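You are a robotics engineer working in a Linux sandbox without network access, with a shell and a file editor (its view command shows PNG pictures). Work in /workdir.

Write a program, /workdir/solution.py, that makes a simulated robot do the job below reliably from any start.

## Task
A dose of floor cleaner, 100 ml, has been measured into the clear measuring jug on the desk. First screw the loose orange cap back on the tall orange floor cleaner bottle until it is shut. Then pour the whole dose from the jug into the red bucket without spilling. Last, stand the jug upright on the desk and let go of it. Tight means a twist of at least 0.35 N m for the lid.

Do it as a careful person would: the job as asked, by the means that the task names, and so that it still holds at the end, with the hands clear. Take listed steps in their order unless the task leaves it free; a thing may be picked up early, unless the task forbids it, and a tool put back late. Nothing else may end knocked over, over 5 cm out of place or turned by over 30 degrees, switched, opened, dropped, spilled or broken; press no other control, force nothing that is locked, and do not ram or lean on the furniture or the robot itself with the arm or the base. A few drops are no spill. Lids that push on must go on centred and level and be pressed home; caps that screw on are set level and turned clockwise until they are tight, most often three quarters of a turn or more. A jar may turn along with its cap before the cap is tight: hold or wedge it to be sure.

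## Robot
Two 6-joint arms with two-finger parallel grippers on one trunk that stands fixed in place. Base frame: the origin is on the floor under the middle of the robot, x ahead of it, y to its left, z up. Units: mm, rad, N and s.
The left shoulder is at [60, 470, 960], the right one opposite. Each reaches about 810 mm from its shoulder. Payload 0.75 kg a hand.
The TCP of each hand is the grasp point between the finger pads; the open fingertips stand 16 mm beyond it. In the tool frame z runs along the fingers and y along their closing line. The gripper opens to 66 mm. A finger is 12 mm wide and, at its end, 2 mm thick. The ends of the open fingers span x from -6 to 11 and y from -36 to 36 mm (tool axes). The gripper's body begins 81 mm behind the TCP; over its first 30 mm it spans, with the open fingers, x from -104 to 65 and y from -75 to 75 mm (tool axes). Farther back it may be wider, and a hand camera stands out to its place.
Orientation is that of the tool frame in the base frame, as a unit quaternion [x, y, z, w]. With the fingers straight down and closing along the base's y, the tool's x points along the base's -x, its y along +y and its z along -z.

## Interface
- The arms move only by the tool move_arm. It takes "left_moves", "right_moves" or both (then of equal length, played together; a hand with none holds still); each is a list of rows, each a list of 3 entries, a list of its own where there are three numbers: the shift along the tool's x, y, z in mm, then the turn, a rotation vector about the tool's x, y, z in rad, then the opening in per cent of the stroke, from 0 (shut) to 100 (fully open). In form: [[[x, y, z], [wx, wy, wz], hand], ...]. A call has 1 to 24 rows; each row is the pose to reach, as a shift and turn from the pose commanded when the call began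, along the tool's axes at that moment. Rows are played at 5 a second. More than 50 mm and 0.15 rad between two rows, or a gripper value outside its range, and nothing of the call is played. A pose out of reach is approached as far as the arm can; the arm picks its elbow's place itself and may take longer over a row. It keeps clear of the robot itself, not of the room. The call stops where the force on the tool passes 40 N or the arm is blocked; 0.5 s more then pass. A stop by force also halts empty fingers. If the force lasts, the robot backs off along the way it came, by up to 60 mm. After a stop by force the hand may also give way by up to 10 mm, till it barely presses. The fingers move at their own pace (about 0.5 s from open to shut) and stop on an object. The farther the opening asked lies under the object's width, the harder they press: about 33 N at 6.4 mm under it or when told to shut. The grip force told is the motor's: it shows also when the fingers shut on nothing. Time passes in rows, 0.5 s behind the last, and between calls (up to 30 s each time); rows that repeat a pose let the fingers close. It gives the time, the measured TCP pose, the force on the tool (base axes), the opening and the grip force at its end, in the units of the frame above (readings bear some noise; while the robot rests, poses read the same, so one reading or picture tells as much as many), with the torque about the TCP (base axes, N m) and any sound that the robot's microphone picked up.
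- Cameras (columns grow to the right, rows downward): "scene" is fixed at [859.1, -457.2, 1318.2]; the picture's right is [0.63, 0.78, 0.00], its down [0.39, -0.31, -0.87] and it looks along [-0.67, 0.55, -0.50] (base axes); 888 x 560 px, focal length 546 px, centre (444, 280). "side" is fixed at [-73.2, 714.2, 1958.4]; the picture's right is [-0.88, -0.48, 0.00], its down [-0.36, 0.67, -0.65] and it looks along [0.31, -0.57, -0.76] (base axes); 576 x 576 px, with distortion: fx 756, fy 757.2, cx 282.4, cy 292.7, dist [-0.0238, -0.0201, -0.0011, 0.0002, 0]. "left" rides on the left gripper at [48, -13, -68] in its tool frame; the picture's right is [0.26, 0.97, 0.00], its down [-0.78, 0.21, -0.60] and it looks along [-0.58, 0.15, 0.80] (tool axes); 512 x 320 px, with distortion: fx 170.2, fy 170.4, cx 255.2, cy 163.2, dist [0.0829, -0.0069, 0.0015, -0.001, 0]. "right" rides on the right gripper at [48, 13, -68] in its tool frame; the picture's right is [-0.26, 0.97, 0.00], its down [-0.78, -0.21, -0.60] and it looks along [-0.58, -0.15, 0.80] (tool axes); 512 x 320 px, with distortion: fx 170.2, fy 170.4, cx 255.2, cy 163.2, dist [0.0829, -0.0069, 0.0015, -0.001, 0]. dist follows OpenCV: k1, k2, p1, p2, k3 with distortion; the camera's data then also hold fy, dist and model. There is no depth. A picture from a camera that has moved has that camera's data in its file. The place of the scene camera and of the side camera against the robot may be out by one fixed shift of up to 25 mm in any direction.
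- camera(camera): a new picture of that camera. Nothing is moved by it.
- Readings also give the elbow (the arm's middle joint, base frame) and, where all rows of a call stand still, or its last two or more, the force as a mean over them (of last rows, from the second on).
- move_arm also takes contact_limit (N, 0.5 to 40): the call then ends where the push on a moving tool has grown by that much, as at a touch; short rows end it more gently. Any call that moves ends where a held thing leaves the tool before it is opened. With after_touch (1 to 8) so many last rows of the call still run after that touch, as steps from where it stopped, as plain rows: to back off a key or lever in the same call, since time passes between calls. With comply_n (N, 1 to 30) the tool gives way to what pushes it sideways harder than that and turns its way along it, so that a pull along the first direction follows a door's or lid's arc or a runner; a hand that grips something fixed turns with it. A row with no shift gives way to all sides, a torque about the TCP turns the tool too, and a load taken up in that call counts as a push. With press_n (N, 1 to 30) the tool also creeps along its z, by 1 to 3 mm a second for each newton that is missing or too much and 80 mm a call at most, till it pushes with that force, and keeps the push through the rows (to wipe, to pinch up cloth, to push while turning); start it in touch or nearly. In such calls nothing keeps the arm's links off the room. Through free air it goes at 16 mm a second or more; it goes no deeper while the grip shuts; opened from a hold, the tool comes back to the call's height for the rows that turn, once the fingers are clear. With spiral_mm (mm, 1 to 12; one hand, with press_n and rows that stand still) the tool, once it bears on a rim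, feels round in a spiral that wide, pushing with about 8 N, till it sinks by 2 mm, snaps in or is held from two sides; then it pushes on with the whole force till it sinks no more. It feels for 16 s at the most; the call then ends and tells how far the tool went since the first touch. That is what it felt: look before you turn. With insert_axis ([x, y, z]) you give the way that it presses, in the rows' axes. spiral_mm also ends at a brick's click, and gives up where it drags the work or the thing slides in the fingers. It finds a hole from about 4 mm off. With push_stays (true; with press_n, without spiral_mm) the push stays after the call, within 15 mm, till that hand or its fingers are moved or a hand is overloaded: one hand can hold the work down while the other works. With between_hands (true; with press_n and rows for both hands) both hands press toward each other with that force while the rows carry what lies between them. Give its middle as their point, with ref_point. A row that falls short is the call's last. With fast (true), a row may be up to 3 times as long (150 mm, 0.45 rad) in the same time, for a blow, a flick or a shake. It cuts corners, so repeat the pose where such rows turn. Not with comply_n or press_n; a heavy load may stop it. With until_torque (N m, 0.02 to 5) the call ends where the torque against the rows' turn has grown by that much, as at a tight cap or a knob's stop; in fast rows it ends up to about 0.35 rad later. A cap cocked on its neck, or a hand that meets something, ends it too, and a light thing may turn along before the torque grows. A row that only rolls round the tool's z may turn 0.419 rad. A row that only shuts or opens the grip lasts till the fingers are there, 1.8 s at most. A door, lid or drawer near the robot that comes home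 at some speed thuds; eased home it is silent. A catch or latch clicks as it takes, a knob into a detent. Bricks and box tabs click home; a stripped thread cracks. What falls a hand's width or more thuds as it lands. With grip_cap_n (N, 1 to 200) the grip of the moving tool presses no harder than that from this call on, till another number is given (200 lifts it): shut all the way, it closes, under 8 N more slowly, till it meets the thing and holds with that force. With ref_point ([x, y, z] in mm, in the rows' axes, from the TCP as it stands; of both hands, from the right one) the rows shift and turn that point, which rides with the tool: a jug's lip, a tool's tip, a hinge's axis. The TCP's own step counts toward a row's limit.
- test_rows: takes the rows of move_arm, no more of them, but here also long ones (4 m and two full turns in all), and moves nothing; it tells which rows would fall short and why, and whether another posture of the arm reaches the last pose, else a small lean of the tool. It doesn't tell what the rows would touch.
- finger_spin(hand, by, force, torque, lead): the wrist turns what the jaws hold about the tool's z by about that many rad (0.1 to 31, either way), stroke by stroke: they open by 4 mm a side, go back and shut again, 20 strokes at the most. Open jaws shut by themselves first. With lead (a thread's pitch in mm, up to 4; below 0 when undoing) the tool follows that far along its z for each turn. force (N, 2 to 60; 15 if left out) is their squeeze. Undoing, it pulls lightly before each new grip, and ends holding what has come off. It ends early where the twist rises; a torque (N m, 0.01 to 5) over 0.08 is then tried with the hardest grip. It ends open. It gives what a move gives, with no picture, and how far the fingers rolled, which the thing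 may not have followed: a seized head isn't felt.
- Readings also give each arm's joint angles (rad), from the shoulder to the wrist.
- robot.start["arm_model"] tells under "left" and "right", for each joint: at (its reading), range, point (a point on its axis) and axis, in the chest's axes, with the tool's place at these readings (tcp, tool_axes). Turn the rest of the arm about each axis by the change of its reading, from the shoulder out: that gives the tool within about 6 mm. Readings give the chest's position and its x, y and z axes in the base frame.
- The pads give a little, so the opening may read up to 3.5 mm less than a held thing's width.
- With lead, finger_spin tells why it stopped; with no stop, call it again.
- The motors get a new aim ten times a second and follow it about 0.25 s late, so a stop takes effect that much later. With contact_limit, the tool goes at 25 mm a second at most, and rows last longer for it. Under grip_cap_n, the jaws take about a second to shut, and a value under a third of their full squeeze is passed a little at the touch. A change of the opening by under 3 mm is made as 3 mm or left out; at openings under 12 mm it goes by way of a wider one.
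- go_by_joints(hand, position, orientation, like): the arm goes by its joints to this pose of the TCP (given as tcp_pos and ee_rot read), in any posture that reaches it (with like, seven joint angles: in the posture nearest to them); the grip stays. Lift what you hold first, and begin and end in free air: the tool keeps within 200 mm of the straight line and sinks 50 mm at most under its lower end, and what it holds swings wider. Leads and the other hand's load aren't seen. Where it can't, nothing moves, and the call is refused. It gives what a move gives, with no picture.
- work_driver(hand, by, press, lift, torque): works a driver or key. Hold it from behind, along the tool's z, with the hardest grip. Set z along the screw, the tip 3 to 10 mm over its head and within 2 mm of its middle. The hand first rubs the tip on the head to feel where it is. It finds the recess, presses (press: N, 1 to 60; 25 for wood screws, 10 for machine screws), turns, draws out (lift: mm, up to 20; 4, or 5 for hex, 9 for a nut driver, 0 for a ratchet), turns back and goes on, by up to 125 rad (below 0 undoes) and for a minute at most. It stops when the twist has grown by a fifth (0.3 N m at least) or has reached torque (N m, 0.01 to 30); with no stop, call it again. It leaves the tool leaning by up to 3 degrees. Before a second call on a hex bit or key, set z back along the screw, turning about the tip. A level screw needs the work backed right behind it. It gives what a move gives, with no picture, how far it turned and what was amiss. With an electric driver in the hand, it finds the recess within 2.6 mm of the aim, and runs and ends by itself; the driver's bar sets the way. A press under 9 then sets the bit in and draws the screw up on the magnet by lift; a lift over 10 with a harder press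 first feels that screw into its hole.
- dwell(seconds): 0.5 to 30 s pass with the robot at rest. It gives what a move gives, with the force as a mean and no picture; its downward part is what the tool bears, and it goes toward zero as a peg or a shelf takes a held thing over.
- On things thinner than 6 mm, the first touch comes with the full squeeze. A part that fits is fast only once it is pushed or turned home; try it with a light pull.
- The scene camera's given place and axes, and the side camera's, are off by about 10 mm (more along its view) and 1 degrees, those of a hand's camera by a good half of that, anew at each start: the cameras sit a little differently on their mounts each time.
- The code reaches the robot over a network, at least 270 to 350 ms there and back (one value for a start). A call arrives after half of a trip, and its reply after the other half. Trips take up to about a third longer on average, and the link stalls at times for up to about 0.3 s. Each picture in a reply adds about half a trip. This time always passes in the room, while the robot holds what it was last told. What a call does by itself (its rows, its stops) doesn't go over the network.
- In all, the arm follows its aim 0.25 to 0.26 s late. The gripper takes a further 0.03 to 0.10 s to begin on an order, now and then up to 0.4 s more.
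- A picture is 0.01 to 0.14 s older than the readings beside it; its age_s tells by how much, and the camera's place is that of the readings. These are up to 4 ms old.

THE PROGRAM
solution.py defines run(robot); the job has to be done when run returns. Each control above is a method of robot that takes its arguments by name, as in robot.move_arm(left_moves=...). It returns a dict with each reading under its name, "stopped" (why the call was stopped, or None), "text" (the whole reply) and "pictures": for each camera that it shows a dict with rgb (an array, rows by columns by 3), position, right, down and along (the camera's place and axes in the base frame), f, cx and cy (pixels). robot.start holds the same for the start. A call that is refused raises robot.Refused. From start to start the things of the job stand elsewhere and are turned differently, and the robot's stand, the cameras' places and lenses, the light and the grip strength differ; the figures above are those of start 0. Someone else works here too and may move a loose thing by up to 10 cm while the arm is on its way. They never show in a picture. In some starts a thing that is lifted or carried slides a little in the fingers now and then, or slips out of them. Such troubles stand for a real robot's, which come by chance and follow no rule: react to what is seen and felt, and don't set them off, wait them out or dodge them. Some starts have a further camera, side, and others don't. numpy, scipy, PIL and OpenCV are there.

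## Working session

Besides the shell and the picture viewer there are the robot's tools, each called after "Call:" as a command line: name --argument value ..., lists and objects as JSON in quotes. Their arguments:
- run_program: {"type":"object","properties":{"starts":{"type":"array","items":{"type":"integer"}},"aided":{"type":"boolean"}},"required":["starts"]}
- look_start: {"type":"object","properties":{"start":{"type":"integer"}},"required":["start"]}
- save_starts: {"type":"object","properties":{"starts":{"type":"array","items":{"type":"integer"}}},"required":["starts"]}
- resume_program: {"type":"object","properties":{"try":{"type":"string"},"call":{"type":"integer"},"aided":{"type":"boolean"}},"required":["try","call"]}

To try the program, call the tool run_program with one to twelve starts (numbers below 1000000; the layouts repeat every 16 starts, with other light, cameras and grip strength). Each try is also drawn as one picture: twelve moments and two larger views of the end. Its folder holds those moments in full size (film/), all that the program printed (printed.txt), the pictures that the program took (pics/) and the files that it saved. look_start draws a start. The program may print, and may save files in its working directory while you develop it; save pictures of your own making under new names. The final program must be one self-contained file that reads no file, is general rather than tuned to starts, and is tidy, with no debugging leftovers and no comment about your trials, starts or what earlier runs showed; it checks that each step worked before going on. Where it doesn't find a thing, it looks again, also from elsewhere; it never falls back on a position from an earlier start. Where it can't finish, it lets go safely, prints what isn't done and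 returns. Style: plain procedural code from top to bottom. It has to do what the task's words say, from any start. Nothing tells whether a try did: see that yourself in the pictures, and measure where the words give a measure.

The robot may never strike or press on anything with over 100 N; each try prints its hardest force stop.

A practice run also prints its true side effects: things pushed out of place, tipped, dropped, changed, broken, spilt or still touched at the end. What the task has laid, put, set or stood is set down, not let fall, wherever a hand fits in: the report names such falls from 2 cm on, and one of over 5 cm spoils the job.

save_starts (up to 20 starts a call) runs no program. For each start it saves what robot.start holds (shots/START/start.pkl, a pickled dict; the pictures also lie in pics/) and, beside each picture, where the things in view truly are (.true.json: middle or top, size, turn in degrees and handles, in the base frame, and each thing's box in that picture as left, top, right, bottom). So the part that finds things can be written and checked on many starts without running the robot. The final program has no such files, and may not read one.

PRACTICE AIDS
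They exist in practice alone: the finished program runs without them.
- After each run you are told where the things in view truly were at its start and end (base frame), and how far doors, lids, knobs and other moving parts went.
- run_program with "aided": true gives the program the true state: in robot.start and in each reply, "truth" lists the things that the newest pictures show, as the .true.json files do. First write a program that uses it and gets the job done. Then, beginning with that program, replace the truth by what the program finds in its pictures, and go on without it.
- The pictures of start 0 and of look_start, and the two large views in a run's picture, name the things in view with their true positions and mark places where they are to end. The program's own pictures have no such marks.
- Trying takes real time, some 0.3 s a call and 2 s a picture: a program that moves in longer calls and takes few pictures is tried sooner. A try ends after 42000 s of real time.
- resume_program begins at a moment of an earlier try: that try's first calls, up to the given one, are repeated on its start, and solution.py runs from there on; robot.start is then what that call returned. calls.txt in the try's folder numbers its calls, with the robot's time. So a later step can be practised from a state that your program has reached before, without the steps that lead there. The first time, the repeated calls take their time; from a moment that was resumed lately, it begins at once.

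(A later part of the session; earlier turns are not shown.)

```bash
cd /workdir && wc -l src/*.py && cat src/h_job.py
```

```text
   83 src/a_math.py
   96 src/b_pic.py
  241 src/c_find.py
  107 src/d_kin.py
  315 src/e_plan.py
  162 src/f_move.py
  188 src/g_look.py
  329 src/h_job.py
 1521 total
# ---------------------------------------------------------------- taking and putting down

def grasp(arm, name, width):
    """Shut the fingers on a thing of about this width, and note how it sits in them."""
    opening = arm['grip'] * OPEN / 100
    set_grip(arm, 0)
    if abs(arm['width'] - width) > max(0.2 * width, 3.5):
        raise Failed(f'the fingers missed the {name}')
    p = at_height(arm['things'][name], DESK)
    arm['load'] = dict(name=name, p=(p - arm['p']) @ arm['R'], R=arm['R'].T, width=arm['width'], opening=opening,
                       home=(arm['p'], arm['R']), trail=[])


def check_load(arm):
    if arm['width'] < 0.4 * arm['load']['width']:
        lose_load(arm)


def let_go(arm, opening=OPEN, distance=75):
    arm['load'] = None
    set_grip(arm, opening)
    glide(arm, backed((arm['p'], arm['R']), distance))


def set_down(arm):
    """Stand what the hand holds on the desk by touch, as it may have slid in the fingers, and let go of it."""
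    load, (p, R) = arm['load'], arm['load']['home']
    glide(arm, (p + HOVER[load['name']] * UP, R), step=10, exact=True)
    above = arm['p'][2]
    for _ in range(4):  # the shoulder is first got out of its friction, which would feel like a touch
        if arm['p'][2] > above - 3:
            move(arm, [arm['q'] + [0, 0.008, 0, 0, 0, 0]])
    if not feel_down(arm, p[2] - 12):
        raise Failed(f"the {load['name']} does not meet the desk")
    let_go(arm, load['opening'])


def retrace(arm):
    """Bring what the hand holds back the way it came, to just above where it stood, and give that way."""
    load = arm['load']
    way = [q for q in load['trail'][::-1]
           if np.linalg.norm(forward(arm['hand'], q)[0] - load['home'][0]) > HOVER[load['name']]]
    try:
        move(arm, way)
    finally:
        load['trail'] = way[nearest(way, arm) + 1:][::-1]
    return way


def shift_load(arm, shift):
    """Carry what the hand has just taken a little way over the desk, and stand it there."""
    things, name, home = arm['things'], arm['load']['name'], arm['load']['home']
    glide(arm, (home[0] + HOVER[name] * UP, home[1]), step=4, exact=True)
    glide(arm, shifted(home, things[name], shift, HOVER[name]), step=6)
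    check_load(arm)
    arm['load'].update(home=shifted(home, things[name], shift), trail=[])
    things[name] = things[name] + shift
    set_down(arm)


def take_jug(left, plan):
    """Take the jug with the grip that the plan gives for the things, and give that grip."""
    take_bearings(left)
    gap, _, grip = plan(left['things'])
    if gap < 0:
        raise Failed('there is no room to take the jug')
    set_grip(left, JUG_OPENING)
    approach(left, 'jug', lambda spot: take_pose(spot, grip))
    grasp(left, 'jug', 5)
    left['load'].update(p=-grip['p'] @ grip['R'], R=grip['R'].T)
    return grip


# ---------------------------------------------------------------- the cap

def make_room(right, left):
    """Where the things stand too close for the hands, move the jug aside, and shift and turn the bottle a little."""
    things = right['things']
    gap, _, shift = plan_bottle_shift(things)
    if gap < 4:
        shift_load(left, take_jug(left, plan_jug_shift)['shift'])
        set_grip(left, OPEN)
        survey(right, left, LOOSE)
        gap, _, shift = plan_bottle_shift(things)
    if gap < 2:
        raise Failed('there is no room for both hands at the bottle')
    if shift.any():
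        gap, _, R = plan_pinch(things, 'bottle', NECK_GRIP, BOTTLE_LEANS, shift)
        if gap < 4:
            raise Failed('there is no room to shift the bottle')
        approach(right, 'bottle', lambda spot: (at_height(spot, DESK + NECK_GRIP), R), (90, 45))
        grasp(right, 'bottle', 33)
        shift_load(right, shift)
        survey(right, left, LOOSE)


def pick_cap(right):
    things = right['things']
    gap, _, R = plan_cap(things)
    if gap < 2:
        raise Failed('there is no room to pick up the cap')
    approach(right, 'cap', lambda spot: (at_height(spot, DESK + CAP_GRIP), R))
    grasp(right, 'cap', 38)
    right['load']['p'][1] = 0.0
    del things['cap']
    glide(right, backed(right['load']['home'], 90))
    check_load(right)


def find_neck(right, R):
    """Where the neck's top is. The cap in the fingers is measured in the same picture."""
    neck = at_height(right['things']['bottle'], DESK + NECK_TOP)
    travel(right, cap_lookout(neck, R, MOUTH_VIEWS[0]))
    check_load(right)
    check_unmoved(right, right['things'])
    look(right, 'bottle')
    neck = at_height(right['things']['bottle'], DESK + NECK_TOP)
    glide(right, cap_lookout(neck, R, MOUTH_VIEWS[1]), exact=True)
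    view, load = hand_view(right), right['load']
    slide = find_slide(view, carried(right, SOLIDS['cap'][0]), right['R'] @ load['R'], 'warm', 0)
    if slide > 6:
        alarm(right, 'the cap has slid in the fingers')
    load['p'] -= slide * load['R'] @ UP
    mouth = neck + ring(16.5, MOUTH - NECK_TOP)
    shift = find_mouth(hidden_by(view, [carried(right, SOLIDS['cap'][0])], 1), mouth)
    if shift is None:
        raise Failed("the bottle's mouth cannot be seen")
    return neck + shift


def hook_cap(right, R, ahead, neck):
    """Bring the cap down over the neck. False if it stays on top.

    The cap fits closely and tips in the fingers if it is pressed on the rim. So it is tilted and hooked over the neck,
    draws the rocking bottle into line and is levelled."""
    def pose(out, up, tilt):
        return cap_pose(right['load'], R, ahead, neck, out, up, tilt)

    glide(right, pose(*np.add(ABOVE, TOUCHING) / 2), step=2)
    if not feel_down(right, pose(*TOUCHING)[0][2] - 12):
        return False
    neck = neck + (right['p'][2] - pose(*TOUCHING)[0][2]) * UP
    glide(right, pose(*HOOKED), exact=True)
    swing = wrap(heading(pose(*DRAWN)[0] - shoulder('right')) - heading(right['p'] - shoulder('right')))
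    follow(right, joint_line([right['q'], right['q'] + [swing, 0, 0, 0, 0, 0]], 0.008)[1:], free=False)
    for way in np.linspace(DRAWN, LEVEL, 7)[1:]:
        glide(right, pose(*way), step=3)
    for out in CAP_BORE + np.array([2, -4, 8]):
        follow(right, straight('right', pose(out, right['p'][2] - pose(out, 0, 0)[0][2], 0)), free=False)
        feel_down(right, pose(out, -25, 0)[0][2])
        check_load(right)
        if right['p'][2] < pose(out, -12, 0)[0][2]:
            return True
    return False


def put_cap_on(right, left):
    """Pick up the cap and leave it sitting level over the bottle's neck."""
    things = right['things']
    survey(right, left, LOOSE)
    make_room(right, left)
    pick_cap(right)
    load = right['load']
    gap, _, (R, ahead) = plan_seat(things, load)
    if gap < 0:
        raise Failed('there is no room to put the cap on')
    neck = find_neck(right, cap_pose(load, R, ahead, 0, *ABOVE)[1])
    glide(right, cap_pose(load, R, ahead, neck, *ABOVE), step=10, exact=True)
    way_back = list(load['trail'])
    if not hook_cap(right, R, ahead, neck):
        glide(right, (right['p'] + 30 * UP, right['R']), step=4)
        load['trail'] = way_back
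        raise Failed('the cap does not go over the neck')
    things['shut'] = things.pop('bottle')
    let_go(right)


def hold_bottle(left):
    gap, _, hold = plan_hold(left['things'], 'shut')
    if gap < 0:
        raise Failed('there is no room for both hands at the bottle')
    approach(left, 'shut', lambda spot: hold_pose(spot, hold), (70, 45))
    set_grip(left, 0)
    if left['width'] < 30:
        raise Failed('the fingers missed the bottle')
    return hold


def stroke(right, rest, turn):
    """Take the cap, turn it clockwise, let go and turn back. Gives how far it went and whether the twist stopped it.

    Turning shakes the other joints loose from their friction, so they are first aimed at the posture rest."""
    set_grip(right, 0)
    if abs(right['width'] - 38.5) > 3.5:
        raise Failed('the fingers missed the cap')
    play(right, [np.r_[(rest + (right['lag_up'] + right['lag_down']) / 2)[:5], right['aim'][5]]])
    before = right['q'][5]
    rows = [[[0, 0, 0.45 * roll], [0, 0, roll], 0] for roll in np.linspace(0, turn, 25)[1:].tolist()]
    reply = right['robot'].move_arm(right_moves=rows, until_torque=TWIST)
    read(right, reply)
    turned = right['q'][5] - before
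    right['memory']['turned'] += turned
    if reply['stopped']:
        after_stop(right, reply)
    else:
        p, R = forward('right', right['aim'])
        right['aim'] = inverse('right', [(p + R @ rows[-1][0], R @ rot(rows[-1][1]))])[0]
    set_grip(right, 56)
    move(right, joint_line([right['q'], np.r_[right['q'][:5], before]], 0.12)[1:])
    return turned, 'torque grew' in (reply['stopped'] or '')


def tighten_cap(right, left):
    """With the bottle held, turn the cap stroke by stroke until a fresh grip on it is stopped by the twist at once."""
    things = right['things']
    survey(right, left, CAPPED)
    take_bearings(left)
    hold = hold_bottle(left)
    R = forward('right', twist_path(things['shut'], hold['middle'])[0])[1]
    approach(right, 'shut', lambda spot: (at_height(spot, DESK + CAP_SEAT + CAP_GRIP), R), (90, 45))
    p = at_height(things['shut'], DESK + CAP_SEAT + CAP_GRIP)
    glide(right, (p, R), exact=True)
    rest, stopped = inverse('right', [(p - 3 * UP, right['R'])])[0], False
    for _ in range(7):
        turned, stopped = stroke(right, rest, STROKE / 2 if stopped else STROKE)
        if stopped and turned < 0.35:
            break
    else:
        raise Failed('the cap does not get tight')
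    if right['memory']['turned'] < 4.2:
        raise Failed('the cap is stuck before it is home')
    go_clear(right)
    go_clear(left)


# ---------------------------------------------------------------- the jug

def check_jug(left):
    """Look at the jug in the hand. Gives how low the dose lies, which tells of a slide, and how blue its floor is."""
    check_load(left)
    view, inside = hand_view(left), carried(left, JUG_INSIDE)
    low = find_slide(view, inside[np.argsort(inside[:, 2])[:DOSE]], left['R'] @ left['load']['R'], 'blue', 9)
    uv = project(view, carried(left, np.vstack([ring(radius, 8, n=radius) for radius in (10, 20, 30, 38)])))
    return low, np.average(sample(view['navy'], uv), weights=sample(view['clear'], uv) + 1e-6)


def pour_dose(right, left):
    """Empty the jug into the bucket and bring it back over its place on the desk."""
    survey(right, left, CAPPED)
    grip = take_jug(left, plan_jug)
    gap, _, stations = plan_pour(left['things'], grip)
    if gap < 0:
        raise Failed('there is no room to carry the jug to the bucket')
    carry, pour = stations
    at_first, blue = check_jug(left)
    glide(left, jug_poses(grip, carry[:1])[0], step=4)
    for part, step in ((carry[:3], 12), (carry[2:], 16), (pour[:2], 16), (pour[1:], 6)):
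        check_unmoved(left, ['bucket'])
        slide = check_jug(left)[0] - at_first
        if slide > 21:
            alarm(left, 'the jug has slid in the fingers')
        poses = jug_poses(dict(grip, p=grip['p'] + max(slide, 0) * UP), part)
        move(left, inverse('left', line([(left['p'], left['R']), *poses[1:]], step, step / 280))[1:])
    way = []
    for seconds in (6, 20):
        move(left, way[::-1])
        left['robot'].dwell(seconds=seconds)
        way = retrace(left)
        if check_jug(left)[1] < blue - 0.025:
            return
    raise Failed('the jug is not empty')


def stand_jug(right, left):
    """Set the jug down, take the hand away and see that it stands."""
    if left['load']:
        set_down(left)
    park(left)
    for camera, (fix, spots) in left['memory']['fixed'].items():
        if 'jug' in spots and jug_stands(placed(fixed_view(left, camera), fix), spots['jug']):
            return
    for arm in (right, left):
        travel(arm, lookout(arm, arm['things']['jug'], 0.0))
        view = hand_view(arm)
        park(arm)
        if jug_stands(view, arm['things']['jug']):
            return
    raise Failed('the jug cannot be seen standing on the desk')


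# ---------------------------------------------------------------- the whole job

def go_clear(arm):
    """Put back what the hand holds, or just open it, and park the arm. What can't go back is set down where it is."""
    for attempt in range(4):
        try:
            if arm['load'] and attempt < 2:
                retrace(arm)
                set_down(arm)
            elif arm['load']:
                feel_down(arm, arm['load']['home'][0][2] - 12)
                let_go(arm, arm['load']['opening'])
            elif arm['p'][2] < DESK + 340:
                let_go(arm, max(arm['width'], OPEN * (arm['grip'] == 0)))
            park(arm)
            set_grip(arm, OPEN)
            return
        except (Failed, arm['robot'].Refused) as trouble:
            print(f"The {arm['hand']} arm is not clear yet: {trouble}.")


def run(robot):
    """Do the steps in their order. After any trouble the hands are cleared and the step begins anew with a look."""
    right, left = make_arms(robot)
    steps = [(put_cap_on, 'putting the cap on'), (tighten_cap, 'screwing the cap tight'),
             (pour_dose, 'pouring the dose'), (stand_jug, 'standing the jug on the desk')]
    for k, (step, words) in enumerate(steps):
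        for _ in range(5):
            try:
                step(right, left)
                break
            except (Failed, robot.Refused) as trouble:
                print(f'Trouble in {words}: {trouble}.')
                go_clear(right)
                go_clear(left)
        else:
            print('Not done:', '; '.join(words for _, words in steps[k:]))
            return
    print('The cap is tight, the dose is in the bucket and the jug stands on the desk.')
```

```bash
cd /workdir && cat src/e_plan.py
```

```text
# ---------------------------------------------------------------- planning

PLATFORM_FRONT, PLATFORM_TOP, BACKGROUND_TOP = 180.0, 833.0, 960.0
# For keeping clear, each thing is a few round posts: the offset along its heading, and heights with their radii.
POSTS = dict(bucket=[(0, (0, 205, 225, BUCKET_HEIGHT), (99, 118, 142, 138))],
             bottle=[(0, (165, 212, 255), (31, 21, 20)), (-19, (165, 200), (31, 12)), (19, (165, 200), (31, 12))],
             jug=[(0, (0, JUG_HEIGHT), (49, 61)), (58, (0, JUG_HEIGHT), (0, 14)),
                  (-70, (135,), (12,)), (-90, (133,), (12,))],
             cap=[(0, (CAP_HEIGHT,), (20,))])
POSTS['shut'] = POSTS['bottle']
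OPEN, JUG_OPENING, STROKE, TWIST = 66.0, 34.0, 2.4, 0.55
# Stages of the pour: the jug's tilt and heading in degrees, and how far its lip is short of and above the bucket.
POUR = ((35, 65, 115, 68), (55, 85, 60, 82), (70, 100, 35, 60), (90, 105, 20, 34), (120, 105, 20, 34))
# Stages of hooking the cap over the neck: how far its low edge is beside and above the neck's top, and its tilt.
HOOK = (28, 8, 0.44), (28, -9.5, 0.44), (28, -5.5, 0.44), (9, -5.5, 0.44), (9, -9, 0.0)
ABOVE, TOUCHING, HOOKED, DRAWN, LEVEL = HOOK
CAP_BORE, MOUTH_VIEWS = 17.0, ((15, 0, 110), (28, 0, 68))
CAP_GRIP, NECK_GRIP, SHOULDER_GRIP, JUG_GRIP, ASKEW = 21.0, 236.0, 199.0, 108.0, 0.5
HOVER = dict(cap=18.0, bottle=18.0, jug=38.0)  # the heights from which things are felt down on to the desk
LEANS, BOTTLE_LEANS = (0.0, 0.2, -0.2, 0.4, -0.4), np.linspace(-0.6, 0.6, 13)
STEPS_BACK = ((0, 0), (0, -25), (-30, -20), (-60, 0), (-50, 50))
JUG_BALLS = np.array([[*p, 12.0] for r, z in ((37, 12), (43, 72), (49, 133)) for p in ring(r, z, n=10)]
                     + [[60, 0, 135, 12], [-90, 0, 45, 14]])


def corner_gap(beside, above):
    return np.where((beside > 0) & (above > 0), np.hypot(beside, above), np.maximum(beside, above))


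def gaps(points, things):
    """The distance of the points from each obstacle. Whatever stands behind the things counts as a wall."""
    x, z = points[..., 0], points[..., 2] - DESK
    back = max((spot[0] + (150 if name == 'bucket' else 110) for name, spot in things.items()), default=500.0)
    found = dict(desk=z, platform=corner_gap(x - PLATFORM_FRONT, z + DESK - PLATFORM_TOP),
                 background=corner_gap(back - x, z + DESK - BACKGROUND_TOP))
    for name, spot in things.items():
        for along, heights, radii in POSTS[name]:
            beside = np.linalg.norm(points[..., :2] - spot[:2] - along * toward(np.nan_to_num(spot[2]))[:2], axis=-1)
            gap = corner_gap(beside - np.interp(z, heights, radii), z - heights[-1])
            found[name] = np.minimum(gap, found.get(name, np.inf))
    return found


def clearance(hand, path, balls, things, other=None, fingers_at=(), skip=(), leaving=False):
    """The least gap along a joint path, to the things and to the balls of the other arm.

    The fingers may touch what is named in fingers_at, and go right into the jug. A path that is leaving a tight place
    is only asked not to come closer than it starts. Joints near their ends count as a small gap."""
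    centres, radii = place_balls(hand, path, balls)
    touching = {name: FINGER_BALLS + 4 * (name == 'jug') for name in fingers_at}
    found = [(gap - radii)[:, touching.get(name, 0):]
             for name, gap in gaps(centres, things).items() if name not in skip]
    if other is not None:
        apart = cdist(centres.reshape(-1, 3), other[0].reshape(-1, 3)).reshape(-1, len(radii), *other[0].shape[:2])
        found.append(apart.min(2) - radii[:, None] - other[1])
    least = min(gap.min() + leaving * max(0, 15 - gap[0].min()) for gap in found)
    return min(400 * joint_room(np.atleast_2d(path)), least)


def find_route(hand, start, goal, balls, things, other):
    """A joint path from start to goal, with the shoulder raised on the way as far as needed, and its clearance."""
    enough = min(clearance(hand, start, balls, things, other, leaving=True),
                 clearance(hand, goal, balls, things, other), 37) - 2
    best = -np.inf, None
    for first, last in ((0, 0), (0, 0.25), (0.25, 0), (0.25, 0.25), (0, 0.5), (0.5, 0), (0.5, 0.5), (0.8, 0.8)):
        path = joint_line([start, start - [0, first, 0, 0, 0, 0], goal - [0, last, 0, 0, 0, 0], goal])
        best = max(best, (clearance(hand, path, balls, things, other, leaving=True), path), key=itemgetter(0))
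        if best[0] >= enough:
            break
    return best


def straight(hand, *poses):
    """The joint path along straight lines through the poses."""
    return inverse(hand, line(poses, 30, 0.15))


def without(things, name):
    return {other: spot for other, spot in things.items() if other != name}


def backed(pose, distance):
    return pose[0] - distance * pose[1][:, 2], pose[1]


def merit(option):
    """The worth of an option (clearance, cost, plan). A clearance counts up to 30 mm."""
    return min(option[0], 30) - option[1] - 100 * (option[0] < 5)


def best_of(options):
    return max(options, key=merit, default=(-np.inf, 0, None))


def shifted(pose, spot, shift, lift=0.0):
    """The pose of a hand after it has lifted the thing at spot and moved it by shift = (x, y, turn)."""
    turn = rot_z(shift[2])
    return at_height(spot + shift, lift) + turn @ (pose[0] - at_height(spot, 0)), turn @ pose[1]


def plan_pinch(things, name, height, leans, shift=np.zeros(3)):
    """How the right hand takes a thing from above at this height and shifts it."""
    p, options = at_height(things[name], DESK + height), []
    outward = heading(p - shoulder('right'))
    for lean, turn in product(leans, np.arange(-11, 12) * np.pi / 12):
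        R = hand_down(outward + turn, lean)
        there = shifted((p, R), things[name], shift)
        hover = [shifted((p, R), things[name], share * shift, HOVER[name]) for share in (0, 0.5, 1)]
        path = straight('right', backed((p, R), 70), (p, R), *[*hover, there, backed(there, 70)] * int(shift.any()))
        gap = clearance('right', path, hand_balls(OPEN), things, fingers_at=(name, 'desk'))
        options.append((gap, 40 * abs(lean) + abs(turn) + 80 * stretch(path), R))
    return best_of(options)


def cap_pose(load, R, ahead, neck, out, up, tilt):
    """The hand's pose with the cap's edge so far ahead of and above the neck's top, and tilted down that way."""
    tip = rot(tilt * np.cross(UP, ahead))
    return neck + out * ahead + up * UP - tip @ (CAP_BORE * ahead + R @ load['p']), tip @ R


def cap_lookout(neck, R, mouth):
    """The hand's pose that has the bottle's mouth at this place in the tool's axes."""
    return neck + (MOUTH - NECK_TOP) * UP - R @ mouth, R


def plan_seat(things, load):
    """The hand's axes with the cap level, and the way to tilt the cap.

    That way is along the closing line, where the cap cannot tip in the fingers, and square to the arm."""
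    neck, options = at_height(things['bottle'], DESK + NECK_TOP), []
    across, level = np.cross(UP, toward(heading(neck - shoulder('right')))), load['R'].T
    for half, skew, sense in product((0, np.pi), (0, 0.2, -0.2, 0.4, -0.4), (1, -1)):
        R = rot_z(heading(across) - heading(level[:, 1]) + half + skew) @ level
        poses = [cap_pose(load, R, sense * across, neck, *way) for way in HOOK]
        path = straight('right', *(cap_lookout(neck, poses[0][1], mouth) for mouth in MOUTH_VIEWS), *poses)
        gap = clearance('right', path, hand_balls(48)[FINGER_BALLS:], things, skip=('bottle',))
        options.append((gap, 25 * abs(skew) + np.ptp(path, axis=0).max() + 12 * stretch(path), (R, sense * across)))
    return best_of(options)


def plan_cap(things):
    """How the right hand takes the cap so that it can also put it on."""
    options = []
    for lean in LEANS:
        gap, cost, R = plan_pinch(things, 'cap', CAP_GRIP, [lean])
        seat_gap, seat_cost, _ = plan_seat(things, dict(p=-CAP_GRIP * R[2], R=R.T)) if gap > 0 else (gap, 0, None)
        options.append((min(gap, seat_gap), cost + seat_cost, R))
    return best_of(options)


def spare_reach(spot):
    """How much farther the right arm could stretch when it holds the cap on a bottle at this spot."""
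    return UPPER_ARM + FOREARM - np.linalg.norm(at_height(spot, DESK + CAP_SEAT + CAP_GRIP + HAND) - shoulder('right'))


def twist_path(spot, middle):
    """The right arm's joint path for a clockwise stroke on the cap, with its last joint passing through middle."""
    p = at_height(spot, DESK + CAP_SEAT + CAP_GRIP)
    q = straight('right', within_reach('right', (p, hand_down(heading(p - shoulder('right')))), margin=0.07))[0]
    return np.array([np.r_[q[:5], middle + roll] for roll in np.linspace(-STROKE / 2, STROKE / 2, 9)])


def hold_pose(spot, hold):
    R = hand_down(hold['azimuth'], np.pi / 2 - hold['dip']) @ rot_z(hold['roll'])
    return at_height(spot, DESK + SHOULDER_GRIP), R


def plan_hold(things, name='bottle'):
    """How the left hand holds the bottle by its shoulder while the right hand turns the cap.

    The fingers must close across the oval's thin way, or they ride up; the open bottle can be turned to suit them."""
    spot, options = things[name], []
    if spare_reach(spot) < -14:
        return best_of([])
    strokes = {middle: twist_path(spot, middle) for middle in (-1.57, -0.8, 0.0, 0.8, 1.57)}
    for azimuth, dip, roll in product(np.radians(np.arange(-100, 41, 10)), (0.0, 0.07, 0.14), (0.0, np.pi)):
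        hold = dict(azimuth=azimuth, dip=dip, roll=roll, askew=wrap(2 * (azimuth - spot[2])) / 2)
        path = straight('left', backed(hold_pose(spot, hold), 70), hold_pose(spot, hold))
        gap = clearance('left', path, hand_balls(OPEN), things, fingers_at=(name,))
        for middle in strokes if gap > 0 else ():
            between = clearance('right', strokes[middle], hand_balls(48)[FINGER_BALLS:], things,
                                place_balls('left', path[-1], hand_balls(48)), skip=(name,))
            cost = 10 * dip + 25 * min(abs(hold['askew']), ASKEW if name == 'bottle' else np.inf) ** 2 + abs(middle)
            options.append((min(gap, between), cost, dict(hold, middle=middle)))
    return best_of(options)


def room_after(things, shift):
    """The room for the rest of the job once the bottle is shifted, and the shift with the turn that this takes."""
    moved = dict(things, bottle=things['bottle'] + shift)
    room, _, hold = plan_hold(moved)
    if room > 0 and (shift.any() or abs(hold['askew']) > ASKEW):
        shift = at_height(shift, hold['askew'])
        moved = dict(things, bottle=things['bottle'] + shift)
        swept = np.vstack([standing(BOTTLE_RINGS[k][::4], things['bottle'] + share * shift)
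                           for k in (1, 3) for share in (0.3, 0.6, 1)])
        around = without(without(gaps(swept, things), 'desk'), 'bottle')
        room = min(room, *(gap.min() - 4 for gap in around.values()))
    for plan in (plan_cap, plan_jug):
        room = min(room, plan(moved)[0]) if room > 0 else room
    return min(room, spare_reach(moved['bottle']) - 2), shift


def plan_bottle_shift(things):
    """The shortest shift of the bottle that leaves room to pick up the cap, to screw it on and to take the jug."""
    options, spot = [], things['bottle']
    for length, enough in ((0, 8), (15, 14), (30, 12), (45, 6), (65, 4), (85, 4)):
        for angle in np.linspace(0, 2 * np.pi, min(length // 2 + 1, 24), endpoint=False):
            shift = length * toward(angle)
            if spare_reach(spot + shift) > 2 and (spot + shift)[0] >= min(spot[0], things['cap'][0] + 30):
                room, shift = room_after(things, shift)
                options.append((room, length / 5, shift))
        if best_of(options)[0] > enough:
            break
    return best_of(options)


def jug_grips():
    """Ways to pinch the jug's wall; on its narrow handle it would swing. Each is the hand's pose in the jug's frame,
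    with the heading there of the side to pour over, which is opposite the hand."""
    grips, headings = [], np.radians([46, -46, 68, -68, 90, -90, 112, -112, 132, -132])
    for pours, side, lean in product(headings, (1, -1), (0, 0.2, -0.2, 0.36, -0.36)):
        R = rot_z(pours) @ rot_y(-0.085) @ hand_down(side * np.pi / 2, lean)
        p = at_height(-55.5 * toward(pours), JUG_GRIP) - 5 * R[:, 0]
        grips.append(dict(p=p, R=R, pours=pours, cost=2 * abs(pours) + 20 * abs(lean)))
    return grips


def with_jug(grip):
    """Balls that cover the hand and the jug in it."""
    return np.vstack([hand_balls(2), np.column_stack([(JUG_BALLS[:, :3] - grip['p']) @ grip['R'], JUG_BALLS[:, 3]])])


def jug_poses(grip, stations):
    """Hand poses that take the jug through stations (x, y, z of its foot, heading of its pouring side, tilt)."""
    stations = np.array(stations, float)
    way = np.vstack([stations[:1]] + [np.linspace(a, b, int(np.linalg.norm((b - a) * [1, 1, 1, 250, 300]) / 30) + 2)[1:]
                                      for a, b in zip(stations, stations[1:])])
    R = rot_z(way[:, 3]) @ rot_y(way[:, 4]) @ rot_z(-grip['pours'])
    return list(zip(way[:, :3] + R @ grip['p'], R @ grip['R']))


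def stands_at(spot, grip, height=0.0):
    return [spot[0], spot[1], DESK + height, wrap(spot[2] + grip['pours']), 0.0]


def pour_stations(bucket, grip, outward, swing):
    """The jug tips sideways to the arm's outward heading, and its lip comes in low over the bucket's rim."""
    stations = []
    for tilt, aside, short, above in POUR:
        tilt, azimuth = np.radians(tilt), outward + swing * np.radians(aside)
        height = DESK + BUCKET_HEIGHT + above + 8 * abs(grip['pours'])
        lip = at_height(bucket, height) - short * toward(azimuth) - 25 * toward(outward)
        stations.append([*(lip - rot_z(azimuth) @ rot_y(tilt) @ [60, 0, JUG_HEIGHT]), azimuth, tilt])
    return stations


def take_pose(spot, grip):
    return jug_poses(grip, [stands_at(spot, grip)])[0]


def plan_pour(things, grip):
    """The stations from the jug's spot to the bucket, and those of the pour."""
    lifted, balls, options = np.array(stands_at(things['jug'], grip, HOVER['jug'])), with_jug(grip), []
    outward = heading(at_height(things['bucket'], 0) - shoulder('left'))
    for swing, laps in product((1.0, 1.15, -1.0), (-1, 0, 1)):
        pour = pour_stations(things['bucket'], grip, outward + 2 * np.pi * laps, swing)
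        turn, pour_poses = pour[0][3] - lifted[3], jug_poses(grip, pour)
        for back, rise, share in product(STEPS_BACK, (140, 200, 260), (0.0, 0.7)) if abs(turn) < 4.2 else ():
            carry = [lifted, lifted + [*back, 72, 0, 0], lifted + [*back, rise, share * turn, 0.3 * share],
                     np.add(pour[0], [0, 0, max(0, rise - 210), 0, 0]), pour[0]]
            path = inverse('left', jug_poses(grip, carry) + pour_poses)
            if joint_room(path) > 0.03:
                gap = clearance('left', path, balls, without(things, 'jug'), leaving=True)
                strain = 30 * max(0, 0.25 - joint_room(path)) + 8 * stretch(path)
                options.append((gap, abs(turn) + np.hypot(*back) / 25 + share + strain, (carry, pour)))
    return best_of(options)


def jug_takes(things):
    """The grips that the left hand has room to take, best first."""
    options = []
    for grip in jug_grips():
        path = straight('left', backed(take_pose(things['jug'], grip), 110), take_pose(things['jug'], grip))
        gap = clearance('left', path, hand_balls(JUG_OPENING), things, fingers_at=('jug',))
        options.append((gap, grip['cost'], grip))
    return sorted((option for option in options if option[0] > 0), key=merit, reverse=True)


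def plan_jug(things):
    """The grip on the jug that the left hand can take and pour with, once the cap is on the bottle."""
    things, options = without(things, 'cap'), []
    for gap, cost, grip in jug_takes(things):
        if merit((gap, cost)) > merit(best_of(options)):
            options.append((min(gap, plan_pour(things, grip)[0]), cost, grip))
    return best_of(options)


def plan_jug_shift(things):
    """A grip with a shift that takes the jug away from the bottle and the cap, but no nearer to the desk's edge."""
    spot, options = things['jug'], []
    for (gap, cost, grip), x, y in product(jug_takes(things)[:12], (0, 20, 40), range(-120, 121, 20)):
        shift, take = np.array([x, y, 0.0]), take_pose(spot, grip)
        there = shifted(take, spot, shift)
        hover = [shifted(take, spot, share * shift, HOVER['jug']) for share in (0, 1)]
        way = straight('left', *hover, there, backed(there, 75))
        gap = min(gap, clearance('left', way, with_jug(grip), without(things, 'jug'), skip=('desk',), leaving=True) - 4)
        apart = min(np.linalg.norm((spot + shift - things[name])[:2]) for name in ('bottle', 'cap'))
        options.append((min(gap, 12), cost / 4 - apart / 4, dict(grip, shift=shift)))
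    for option in sorted(options, key=merit, reverse=True)[:30]:
        if plan_jug(dict(things, jug=spot + option[2]['shift']))[0] > 6:
            return option
    return best_of([])
```

```bash
cd /workdir && cat src/f_move.py src/g_look.py
```

```text
# ---------------------------------------------------------------- moving an arm

BIAS_DOUBT = variances(0.022, 0.01, 0.012, 0.035, 0.03, 0.028)


def make_arms(robot):
    """The right and the left arm. They share what is known of the things."""
    things, memory, arms = {}, dict(turned=0.0, alarms=[]), []
    for hand in SIDE:
        backdrops = [picture['rgb'] for camera, picture in robot.start['pictures'].items() if camera == hand]
        arm = dict(robot=robot, hand=hand, things=things, memory=memory, grip=100.0, load=None,
                   bias=np.zeros(6), doubt=BIAS_DOUBT, mount=np.zeros(6), backdrops=backdrops,
                   lag_up=np.array([3, 0, 5, 2, 4, 4]) / 1000, lag_down=np.array([-5, -36, -17, -2, -6, -6]) / 1000)
        read(arm, robot.start)
        arm['aim'] = arm['q']
        arms.append(arm)
    arms[0]['other'], arms[1]['other'] = arms[1], arms[0]
    return arms


def read(arm, reply):
    """Take over the arm's readings. Each joint truly stands a bias from its reading, which the camera finds out."""
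    hand = arm['hand']
    q = np.delete(np.array(reply[hand + '_joint angles'], float), 2)
    arm['reply'], arm['q'], arm['width'] = reply, q + arm['bias'], reply[hand + '_gripper_width']
    p, arm['R'] = forward(hand, arm['q'])
    arm['p'] = p + reply[hand + '_tcp_pos'] - forward(hand, q)[0]


def play(arm, aims, **options):
    """Command a row of joint angles. False if the call was stopped."""
    hand, robot = arm['hand'], arm['robot']
    way = [arm['aim'] - arm['bias']]
    for aim in np.clip(aims - arm['bias'], LOWEST + 0.02, HIGHEST - 0.02):
        (p0, R0), (p1, R1) = forward(hand, way[-1]), forward(hand, aim)
        n = int(max(np.linalg.norm(p1 - p0) / 42, np.linalg.norm(rot_vector(R0.T @ R1)) / 0.135)) + 1
        way += list(np.linspace(way[-1], aim, n + 1)[1:])
    for k in range(1, len(way), 24):
        part, (p0, R0) = way[k:k + 24], forward(hand, way[k - 1])
        rows = [[((p - p0) @ R0).tolist(), rot_vector(R0.T @ R).tolist(), float(arm['grip'])]
                for p, R in zip(*forward(hand, np.array(part)))]
        reply = robot.move_arm(**{hand + '_moves': rows}, **options)
        read(arm, reply)
        arm['aim'] = part[-1] + arm['bias']
        if reply['stopped']:
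            after_stop(arm, reply)
            return False
        if 'out of reach' in reply['text']:
            take_new_aim(arm)
            return False
    return True


def after_stop(arm, reply):
    """After a stop the commanded pose is the measured one, and the joints lag alike both ways."""
    arm['aim'], arm['lag_up'] = arm['q'], (arm['lag_up'] - arm['lag_down']) / 2
    arm['lag_down'] = -arm['lag_up']
    if 'left the tool' in reply['stopped'] and arm['load']:
        lose_load(arm)


def lose_load(arm):
    name, arm['load'] = arm['load']['name'], None
    raise Failed(f'the {name} slipped out of the fingers')


def take_new_aim(arm):
    """Command the pose where the hand is, so that the commanded pose is known again."""
    q = arm['q'] - arm['bias'] + (arm['lag_up'] + arm['lag_down']) / 2
    p, R = forward(arm['hand'], q)
    read(arm, arm['robot'].go_by_joints(hand=arm['hand'], position=p.tolist(), like=np.insert(q, 2, 0).tolist(),
                                        orientation=Rotation.from_matrix(R).as_quat().tolist()))
    arm['aim'] = q + arm['bias']


def nearest(path, arm):
    """How far along a joint path the arm has got."""
    return min(range(len(path)), key=lambda k: np.linalg.norm(path[k] - arm['q']), default=0)


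def follow(arm, path, free=True, **options):
    """Move along a joint path, leading each soft joint by the lag that it has in its direction of motion.

    The lags are learnt again after each move through free air."""
    q, lag, sense, aims = arm['q'], arm['aim'] - arm['q'], np.zeros(6), []
    for goal in path:
        moving = np.abs(goal - q) > 0.0012
        sense = np.where(moving, np.sign(goal - q), sense)
        lag = np.where(sense > 0, arm['lag_up'], np.where(sense < 0, arm['lag_down'], lag))
        q = np.where(moving, goal, q)
        aims.append(q + lag)
    done = play(arm, aims + aims[-1:], **options)
    if arm['load']:
        arm['load']['trail'] += list(path if done else path[:nearest(path, arm)])
    if done and free:
        seen = np.clip(arm['aim'] - arm['q'], [-0.02, -0.09, -0.06, -0.04, -0.04, -0.03], 0.04)
        arm['lag_up'] = np.where(sense > 0, seen, np.maximum(arm['lag_up'], seen))
        arm['lag_down'] = np.where(sense < 0, seen, np.minimum(arm['lag_down'], seen))
    return done


def glide(arm, pose, step=25.0, exact=False):
    """Move the tool straight to a pose through free air; if exact, correct until it is there."""
    p, R = within_reach(arm['hand'], pose, arm['bias'])
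    path = inverse(arm['hand'], line([(arm['p'], arm['R']), (p, R)], step))
    if np.abs(np.diff(path, axis=0)).max() > 0.8:
        raise Failed('a joint would have to turn right round')
    move(arm, path[1:])
    for allowed in (1.0, 1.3, 1.8, 3.0, 4.0, 4.0) * exact:
        if np.linalg.norm(arm['p'] - p) > allowed:
            move(arm, path[-1:])


def move(arm, path):
    """Follow a joint path through free air. It goes on after a stop that a stretched elbow's friction explains."""
    for _ in range(6):
        if not len(path) or follow(arm, path):
            return
        if not stretch(arm['q'][None]):
            break
        path = path[nearest(path, arm):]
    raise Failed(f"the {arm['hand']} arm was stopped on its way")


def balls_of(arm):
    return place_balls(arm['hand'], arm['q'], hand_balls(arm['width']))


def travel(arm, pose):
    """Go round the things and the other arm to a pose."""
    goal = inverse(arm['hand'], [within_reach(arm['hand'], pose, arm['bias'])])[0]
    ends = np.clip([arm['q'], goal], LOWEST + BENT + 0.06, HIGHEST - 0.06)
    gap, path = find_route(arm['hand'], *ends, hand_balls(arm['width']), arm['things'], balls_of(arm['other']))
    if gap < 0:
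        raise Failed(f"there is no clear way for the {arm['hand']} arm")
    move(arm, np.vstack([path[1:-1], goal]))


def park(arm):
    p = np.array([250.0, -440.0 * SIDE[arm['hand']], 1170.0])
    if np.linalg.norm(arm['p'] - p) > 20:
        travel(arm, (p, hand_down(0.0)))


def set_grip(arm, width):
    """Set the opening in mm, with 0 to squeeze."""
    arm['grip'] = width / 0.66
    play(arm, [arm['aim']] * 4)


def feel_down(arm, lowest):
    """Sink in short steps until the hand stays behind for longer than friction holds it. False if it gets to lowest."""
    heights = [arm['p'][2]]
    while heights[-1] > lowest:
        here, below = inverse(arm['hand'], [(arm['p'], arm['R']), (arm['p'] - 1.5 * UP, arm['R'])])
        moved = play(arm, [arm['aim'] + below - here])
        heights.append(arm['p'][2])
        if not moved or len(heights) > 6 and heights[-6] - heights[-1] < 1.8:
            return True
    return False


# ---------------------------------------------------------------- looking

LOOSE, CAPPED = ('bucket', 'bottle', 'jug', 'cap'), ('bucket', 'shut', 'jug')
FIXED_DOUBT = variances(0.01, 0.01, 15, 0.015, 0.015, 1e-5)
MOUNT_DOUBT = variances(5, 5, 5, 0.008, 0.008, 0.008)
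BIAS_WANDER = variances(0.003, 0.003, 0.003, 0.006, 0.006, 0.006)
FINGER = np.array([[-0.9, 0, 12.4], [8.9, 0, 12.4], [8.9, 2, 12.4],
                   [22, 25, -48], [-21, 5, -48], [28, 5, -48], [-21, 25, -48]])
CORNERS = unit(np.array([d for d in product((-1, 0, 1), repeat=3) if any(d)]))


def on_tool(arm, points):
    return arm['p'] + np.asarray(points, float) @ arm['R'].T


def carried(arm, points):
    """Where these points of the thing in the hand are."""
    return on_tool(arm, arm['load']['p'] + points @ arm['load']['R'].T)


def remounted(view, arm, mount):
    """The view with its camera shifted by mount[:3] and turned by mount[3:], in tool axes."""
    return placed(view, np.r_[arm['R'] @ mount[:3], arm['R'] @ mount[3:]])


def fit_mount(arm, view):
    """Where the hand's camera truly sits, from the edges of the open fingers."""
    h, points, ahead = arm['width'] / 2, [], []
    for s in (-1, 1):
        back, middle, front = np.array([[x, s * (h + y), 12.4] for x, y in ((8.9, 1.9), (8.9, 0.15), (-0.9, 0.15))])
        for a, b, n in ((back + [6.6, s * 11.7, -30], back, 24), (middle, front, 12),
                        (front, front + [-9.9, s * 2.4, -30], 24)):
            points.append(np.linspace(0.88 * a + 0.12 * b, 0.12 * a + 0.88 * b, n))
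            ahead.append(points[-1] - s * unit(b - a))
    points = on_tool(arm, np.vstack(points))
    normal = normals(project(view, points), project(view, on_tool(arm, np.vstack(ahead))))
    shifts = np.array(list(product(np.arange(-16, 16.1, 1.33), repeat=3)))
    uv = project(view, points[::2] - (shifts @ arm['R'].T)[:, None])
    step = sample(view['dark'], uv - 3 * normal[::2]) - sample(view['dark'], uv + 3 * normal[::2])
    score, fits = np.clip(step, -0.12, 0.2).mean(1), []

    def misses(mount):
        return ((project(remounted(view, arm, mount), points) - edge) * normal).sum(1)

    for _ in range(6):
        mount = np.r_[shifts[score.argmax()], 0, 0, 0]
        score[np.linalg.norm((shifts - mount[:3]) * [1, 1, 0.6], axis=1) < 4] = -1
        for span in (4, 3, 2, 2):
            edge, weight = find_edges(view, project(remounted(view, arm, mount), points), normal, span, 'dark')
            mount = solve(lambda mount: misses(mount) * weight / 0.3, mount, np.zeros(6), MOUNT_DOUBT)[0]
        matched = np.mean((np.abs(misses(mount)) < 0.7) & (weight > 0))
        fits.append((matched - 0.01 * np.sum(mount ** 2 / np.diag(MOUNT_DOUBT)), mount))
    return max(fits, key=itemgetter(0))[1]


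def ball_parts(arm, margin=0.0):
    centres, radii = balls_of(arm)
    return list(centres[0, :, None] + (radii[:, None, None] + margin) * CORNERS)


def hand_view(arm):
    """A new picture of the hand's camera, with the fingers and the other arm marked as hiding."""
    hand = arm['hand']
    picture = arm['robot'].camera(camera=hand)['pictures'][hand]
    turn = arm['R'] @ forward(hand, arm['q'] - arm['bias'])[1].T
    position = arm['p'] + turn @ np.subtract(picture['position'], arm['reply'][hand + '_tcp_pos'])
    picture = dict(picture, position=position, **{axis: turn @ picture[axis] for axis in ('right', 'down', 'along')})
    if arm['width'] > OPEN - 1 and len(arm['backdrops']) < 8:
        arm['backdrops'].append(picture['rgb'])
        arm['mount'] = fit_mount(arm, make_view(dict(picture, rgb=np.mean(arm['backdrops'], 0))))
    view = remounted(make_view(picture), arm, arm['mount'])
    parts = [on_tool(arm, (FINGER + [0, arm['width'] / 2, 0]) * [1, s, 1]) for s in (-1, 1)]
    parts += [part for part in ball_parts(arm['other']) if (part[0] - view['p']) @ view['R'][:, 2] > 60]
    return hidden_by(view, parts)


def note(arm, view, spots, shift=0.0):
    """Note where the things are in this view. The jug's heading goes by all views since the last survey."""
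    if 'jug' in spots:
        arm['memory']['votes'] += handle_votes(view, spots)
    arm['things'].update({name: spot + shift for name, spot in spots.items()})
    if 'jug' in spots:
        arm['things']['jug'][2] = jug_heading(arm['memory']['votes'])[0]


def look(arm, needed=None, wanted=(), adrift=1.0):
    """Look with the hand's camera, and correct the joints' bias and the things' spots by a Kalman step.

    The known things may all be adrift together by so many mm. Gives the names of the things seen."""
    things, (p, R) = arm['things'], forward(arm['hand'], np.vstack([arm['q'], arm['q'] + 1e-4 * np.eye(6)]))
    held = SOLIDS[arm['load']['name']] if arm['load'] else []
    view = hidden_by(hand_view(arm), [carried(arm, part) for part in held], 0)
    turns = rot_vector(R[1:] @ R[0].T)
    motion = 1e4 * np.hstack([p[1:] - p[0] + np.cross(turns, view['p'] - p[0]), turns]).T
    doubt, drift = arm['doubt'] + BIAS_WANDER, variances(adrift, adrift, 0.5, 0.001, 0.001, 0.001)
    before = motion @ doubt @ motion.T + drift
    fix, after, spots = find_things(view, {name: things[name] for name in things if name not in wanted}, wanted, before)
    if needed and needed not in spots:
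        raise Failed(f'the {needed} is not where it was')
    note(arm, placed(view, fix), spots)
    shift, gain = at_height(drift @ np.linalg.solve(before, fix), 0), doubt @ motion.T @ np.linalg.inv(before)
    things.update({name: spot - shift for name, spot in things.items()})
    arm['bias'], arm['aim'] = arm['bias'] + gain @ fix, arm['aim'] + gain @ fix
    arm['doubt'] = doubt - gain @ (before - after) @ gain.T
    read(arm, arm['reply'])
    return set(spots)


def fixed_view(arm, camera):
    view = make_view(arm['robot'].camera(camera=camera)['pictures'][camera])
    return hidden_by(view, ball_parts(arm, 8) + ball_parts(arm['other'], 8), 1)


def alarm(arm, words):
    """Begin the step anew for what a picture seems to show, unless it has twice been looked into already."""
    arm['memory']['alarms'].append(words)
    if arm['memory']['alarms'].count(words) <= 2:
        raise Failed(words)


def check_unmoved(arm, names):
    """Make sure, as far as the fixed cameras see, that these things still stand where they did at the last survey."""
    names, shifts = set(names), level_shifts(111, 3)
    near = np.linalg.norm(shifts, axis=1) < 10
    for camera, (fix, spots) in arm['memory']['fixed'].items():
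        view = placed(fixed_view(arm, camera), fix) if names & set(spots) else None
        for name in names & set(spots):
            tall = [part for other in spots if name in LOW and other not in LOW for part in solid(other, spots[other])]
            filled, clear = fill(hidden_by(view, tall, 0), name, spots[name], shifts)
            if clear[near].min() > 0.4:
                names.remove(name)
                if filled.max() > max(1.15 * filled[near].max() + 0.1, 0.4):
                    alarm(arm, f'the {name} has been moved')


def lookout(arm, target, aside):
    """A high pose from which the hand's camera has the target ahead of its fingers."""
    outward = target[:2] - shoulder(arm['hand'])[:2]
    back = np.clip(np.linalg.norm(outward) - 400, 40, 240)
    return at_height(target[:2] - back * unit(outward), 1120), hand_down(heading(outward) + aside, back / 550)


def survey(right, left, names):
    """Find these things with the fixed cameras, then from above with the right hand's, from several places."""
    things, memory = right['things'], right['memory']
    for arm in (left, right):
        park(arm)
        arm['doubt'] = 0.9 * arm['doubt'] + 0.1 * BIAS_DOUBT
    memory.update(votes=np.zeros(len(HEADINGS)), fixed={})
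    things.clear()
    for camera in ('side', 'scene'):
        if camera in right['robot'].start['pictures']:
            view = fixed_view(right, camera)
            fix, _, spots = find_things(view, {}, names, FIXED_DOUBT)
            memory['fixed'] = {camera: (fix, spots), **memory['fixed']}
            apart = [at_height(things[name] - spots[name], 0) for name in spots if name in things]
            note(right, placed(view, fix), spots, np.median(apart, 0) if len(apart) > 1 else 0.0)
    unseen = set(names)
    for attempt, aside in enumerate((0.0, -0.3, 0.5, -0.6, 0.0, 0.0, 0.0)):
        spots = sorted((things[name] for name in unseen or ['jug'] if name in things), key=itemgetter(1))
        target = spots[0] if spots and attempt < 4 else np.array([380.0, 200.0 * (attempt % 3) - 280])
        travel(right, lookout(right, target, aside))
        wanted = [name for name in unseen if name not in things or attempt > 3]
        unseen -= look(right, wanted=wanted, adrift=20 if unseen == set(names) else 4)
        if attempt and not unseen and jug_heading(memory['votes'])[1] > 6 - 0.8 * attempt:
            return
    raise Failed(f"the {' and the '.join(sorted(unseen)) or 'handle of the jug'} cannot be found")


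def take_bearings(left):
    """Bring the left hand over the things, to learn the bias of its joints before it goes in among them."""
    park(left['other'])
    for aside in (0.5, 0.0):
        travel(left, lookout(left, left['things']['jug'], aside))
        look(left)


def approach(arm, name, pose_at, distances=(110, 45)):
    """Close in along the tool's axis on the pose that pose_at gives for a thing's spot, looking on the way."""
    things = arm['things']
    travel(arm, backed(pose_at(things[name]), distances[0]))
    check_unmoved(arm, things)
    for distance in (*distances[1:], 12):
        look(arm, name)
        glide(arm, backed(pose_at(things[name]), distance), exact=True)
    glide(arm, pose_at(things[name]), step=4)
```

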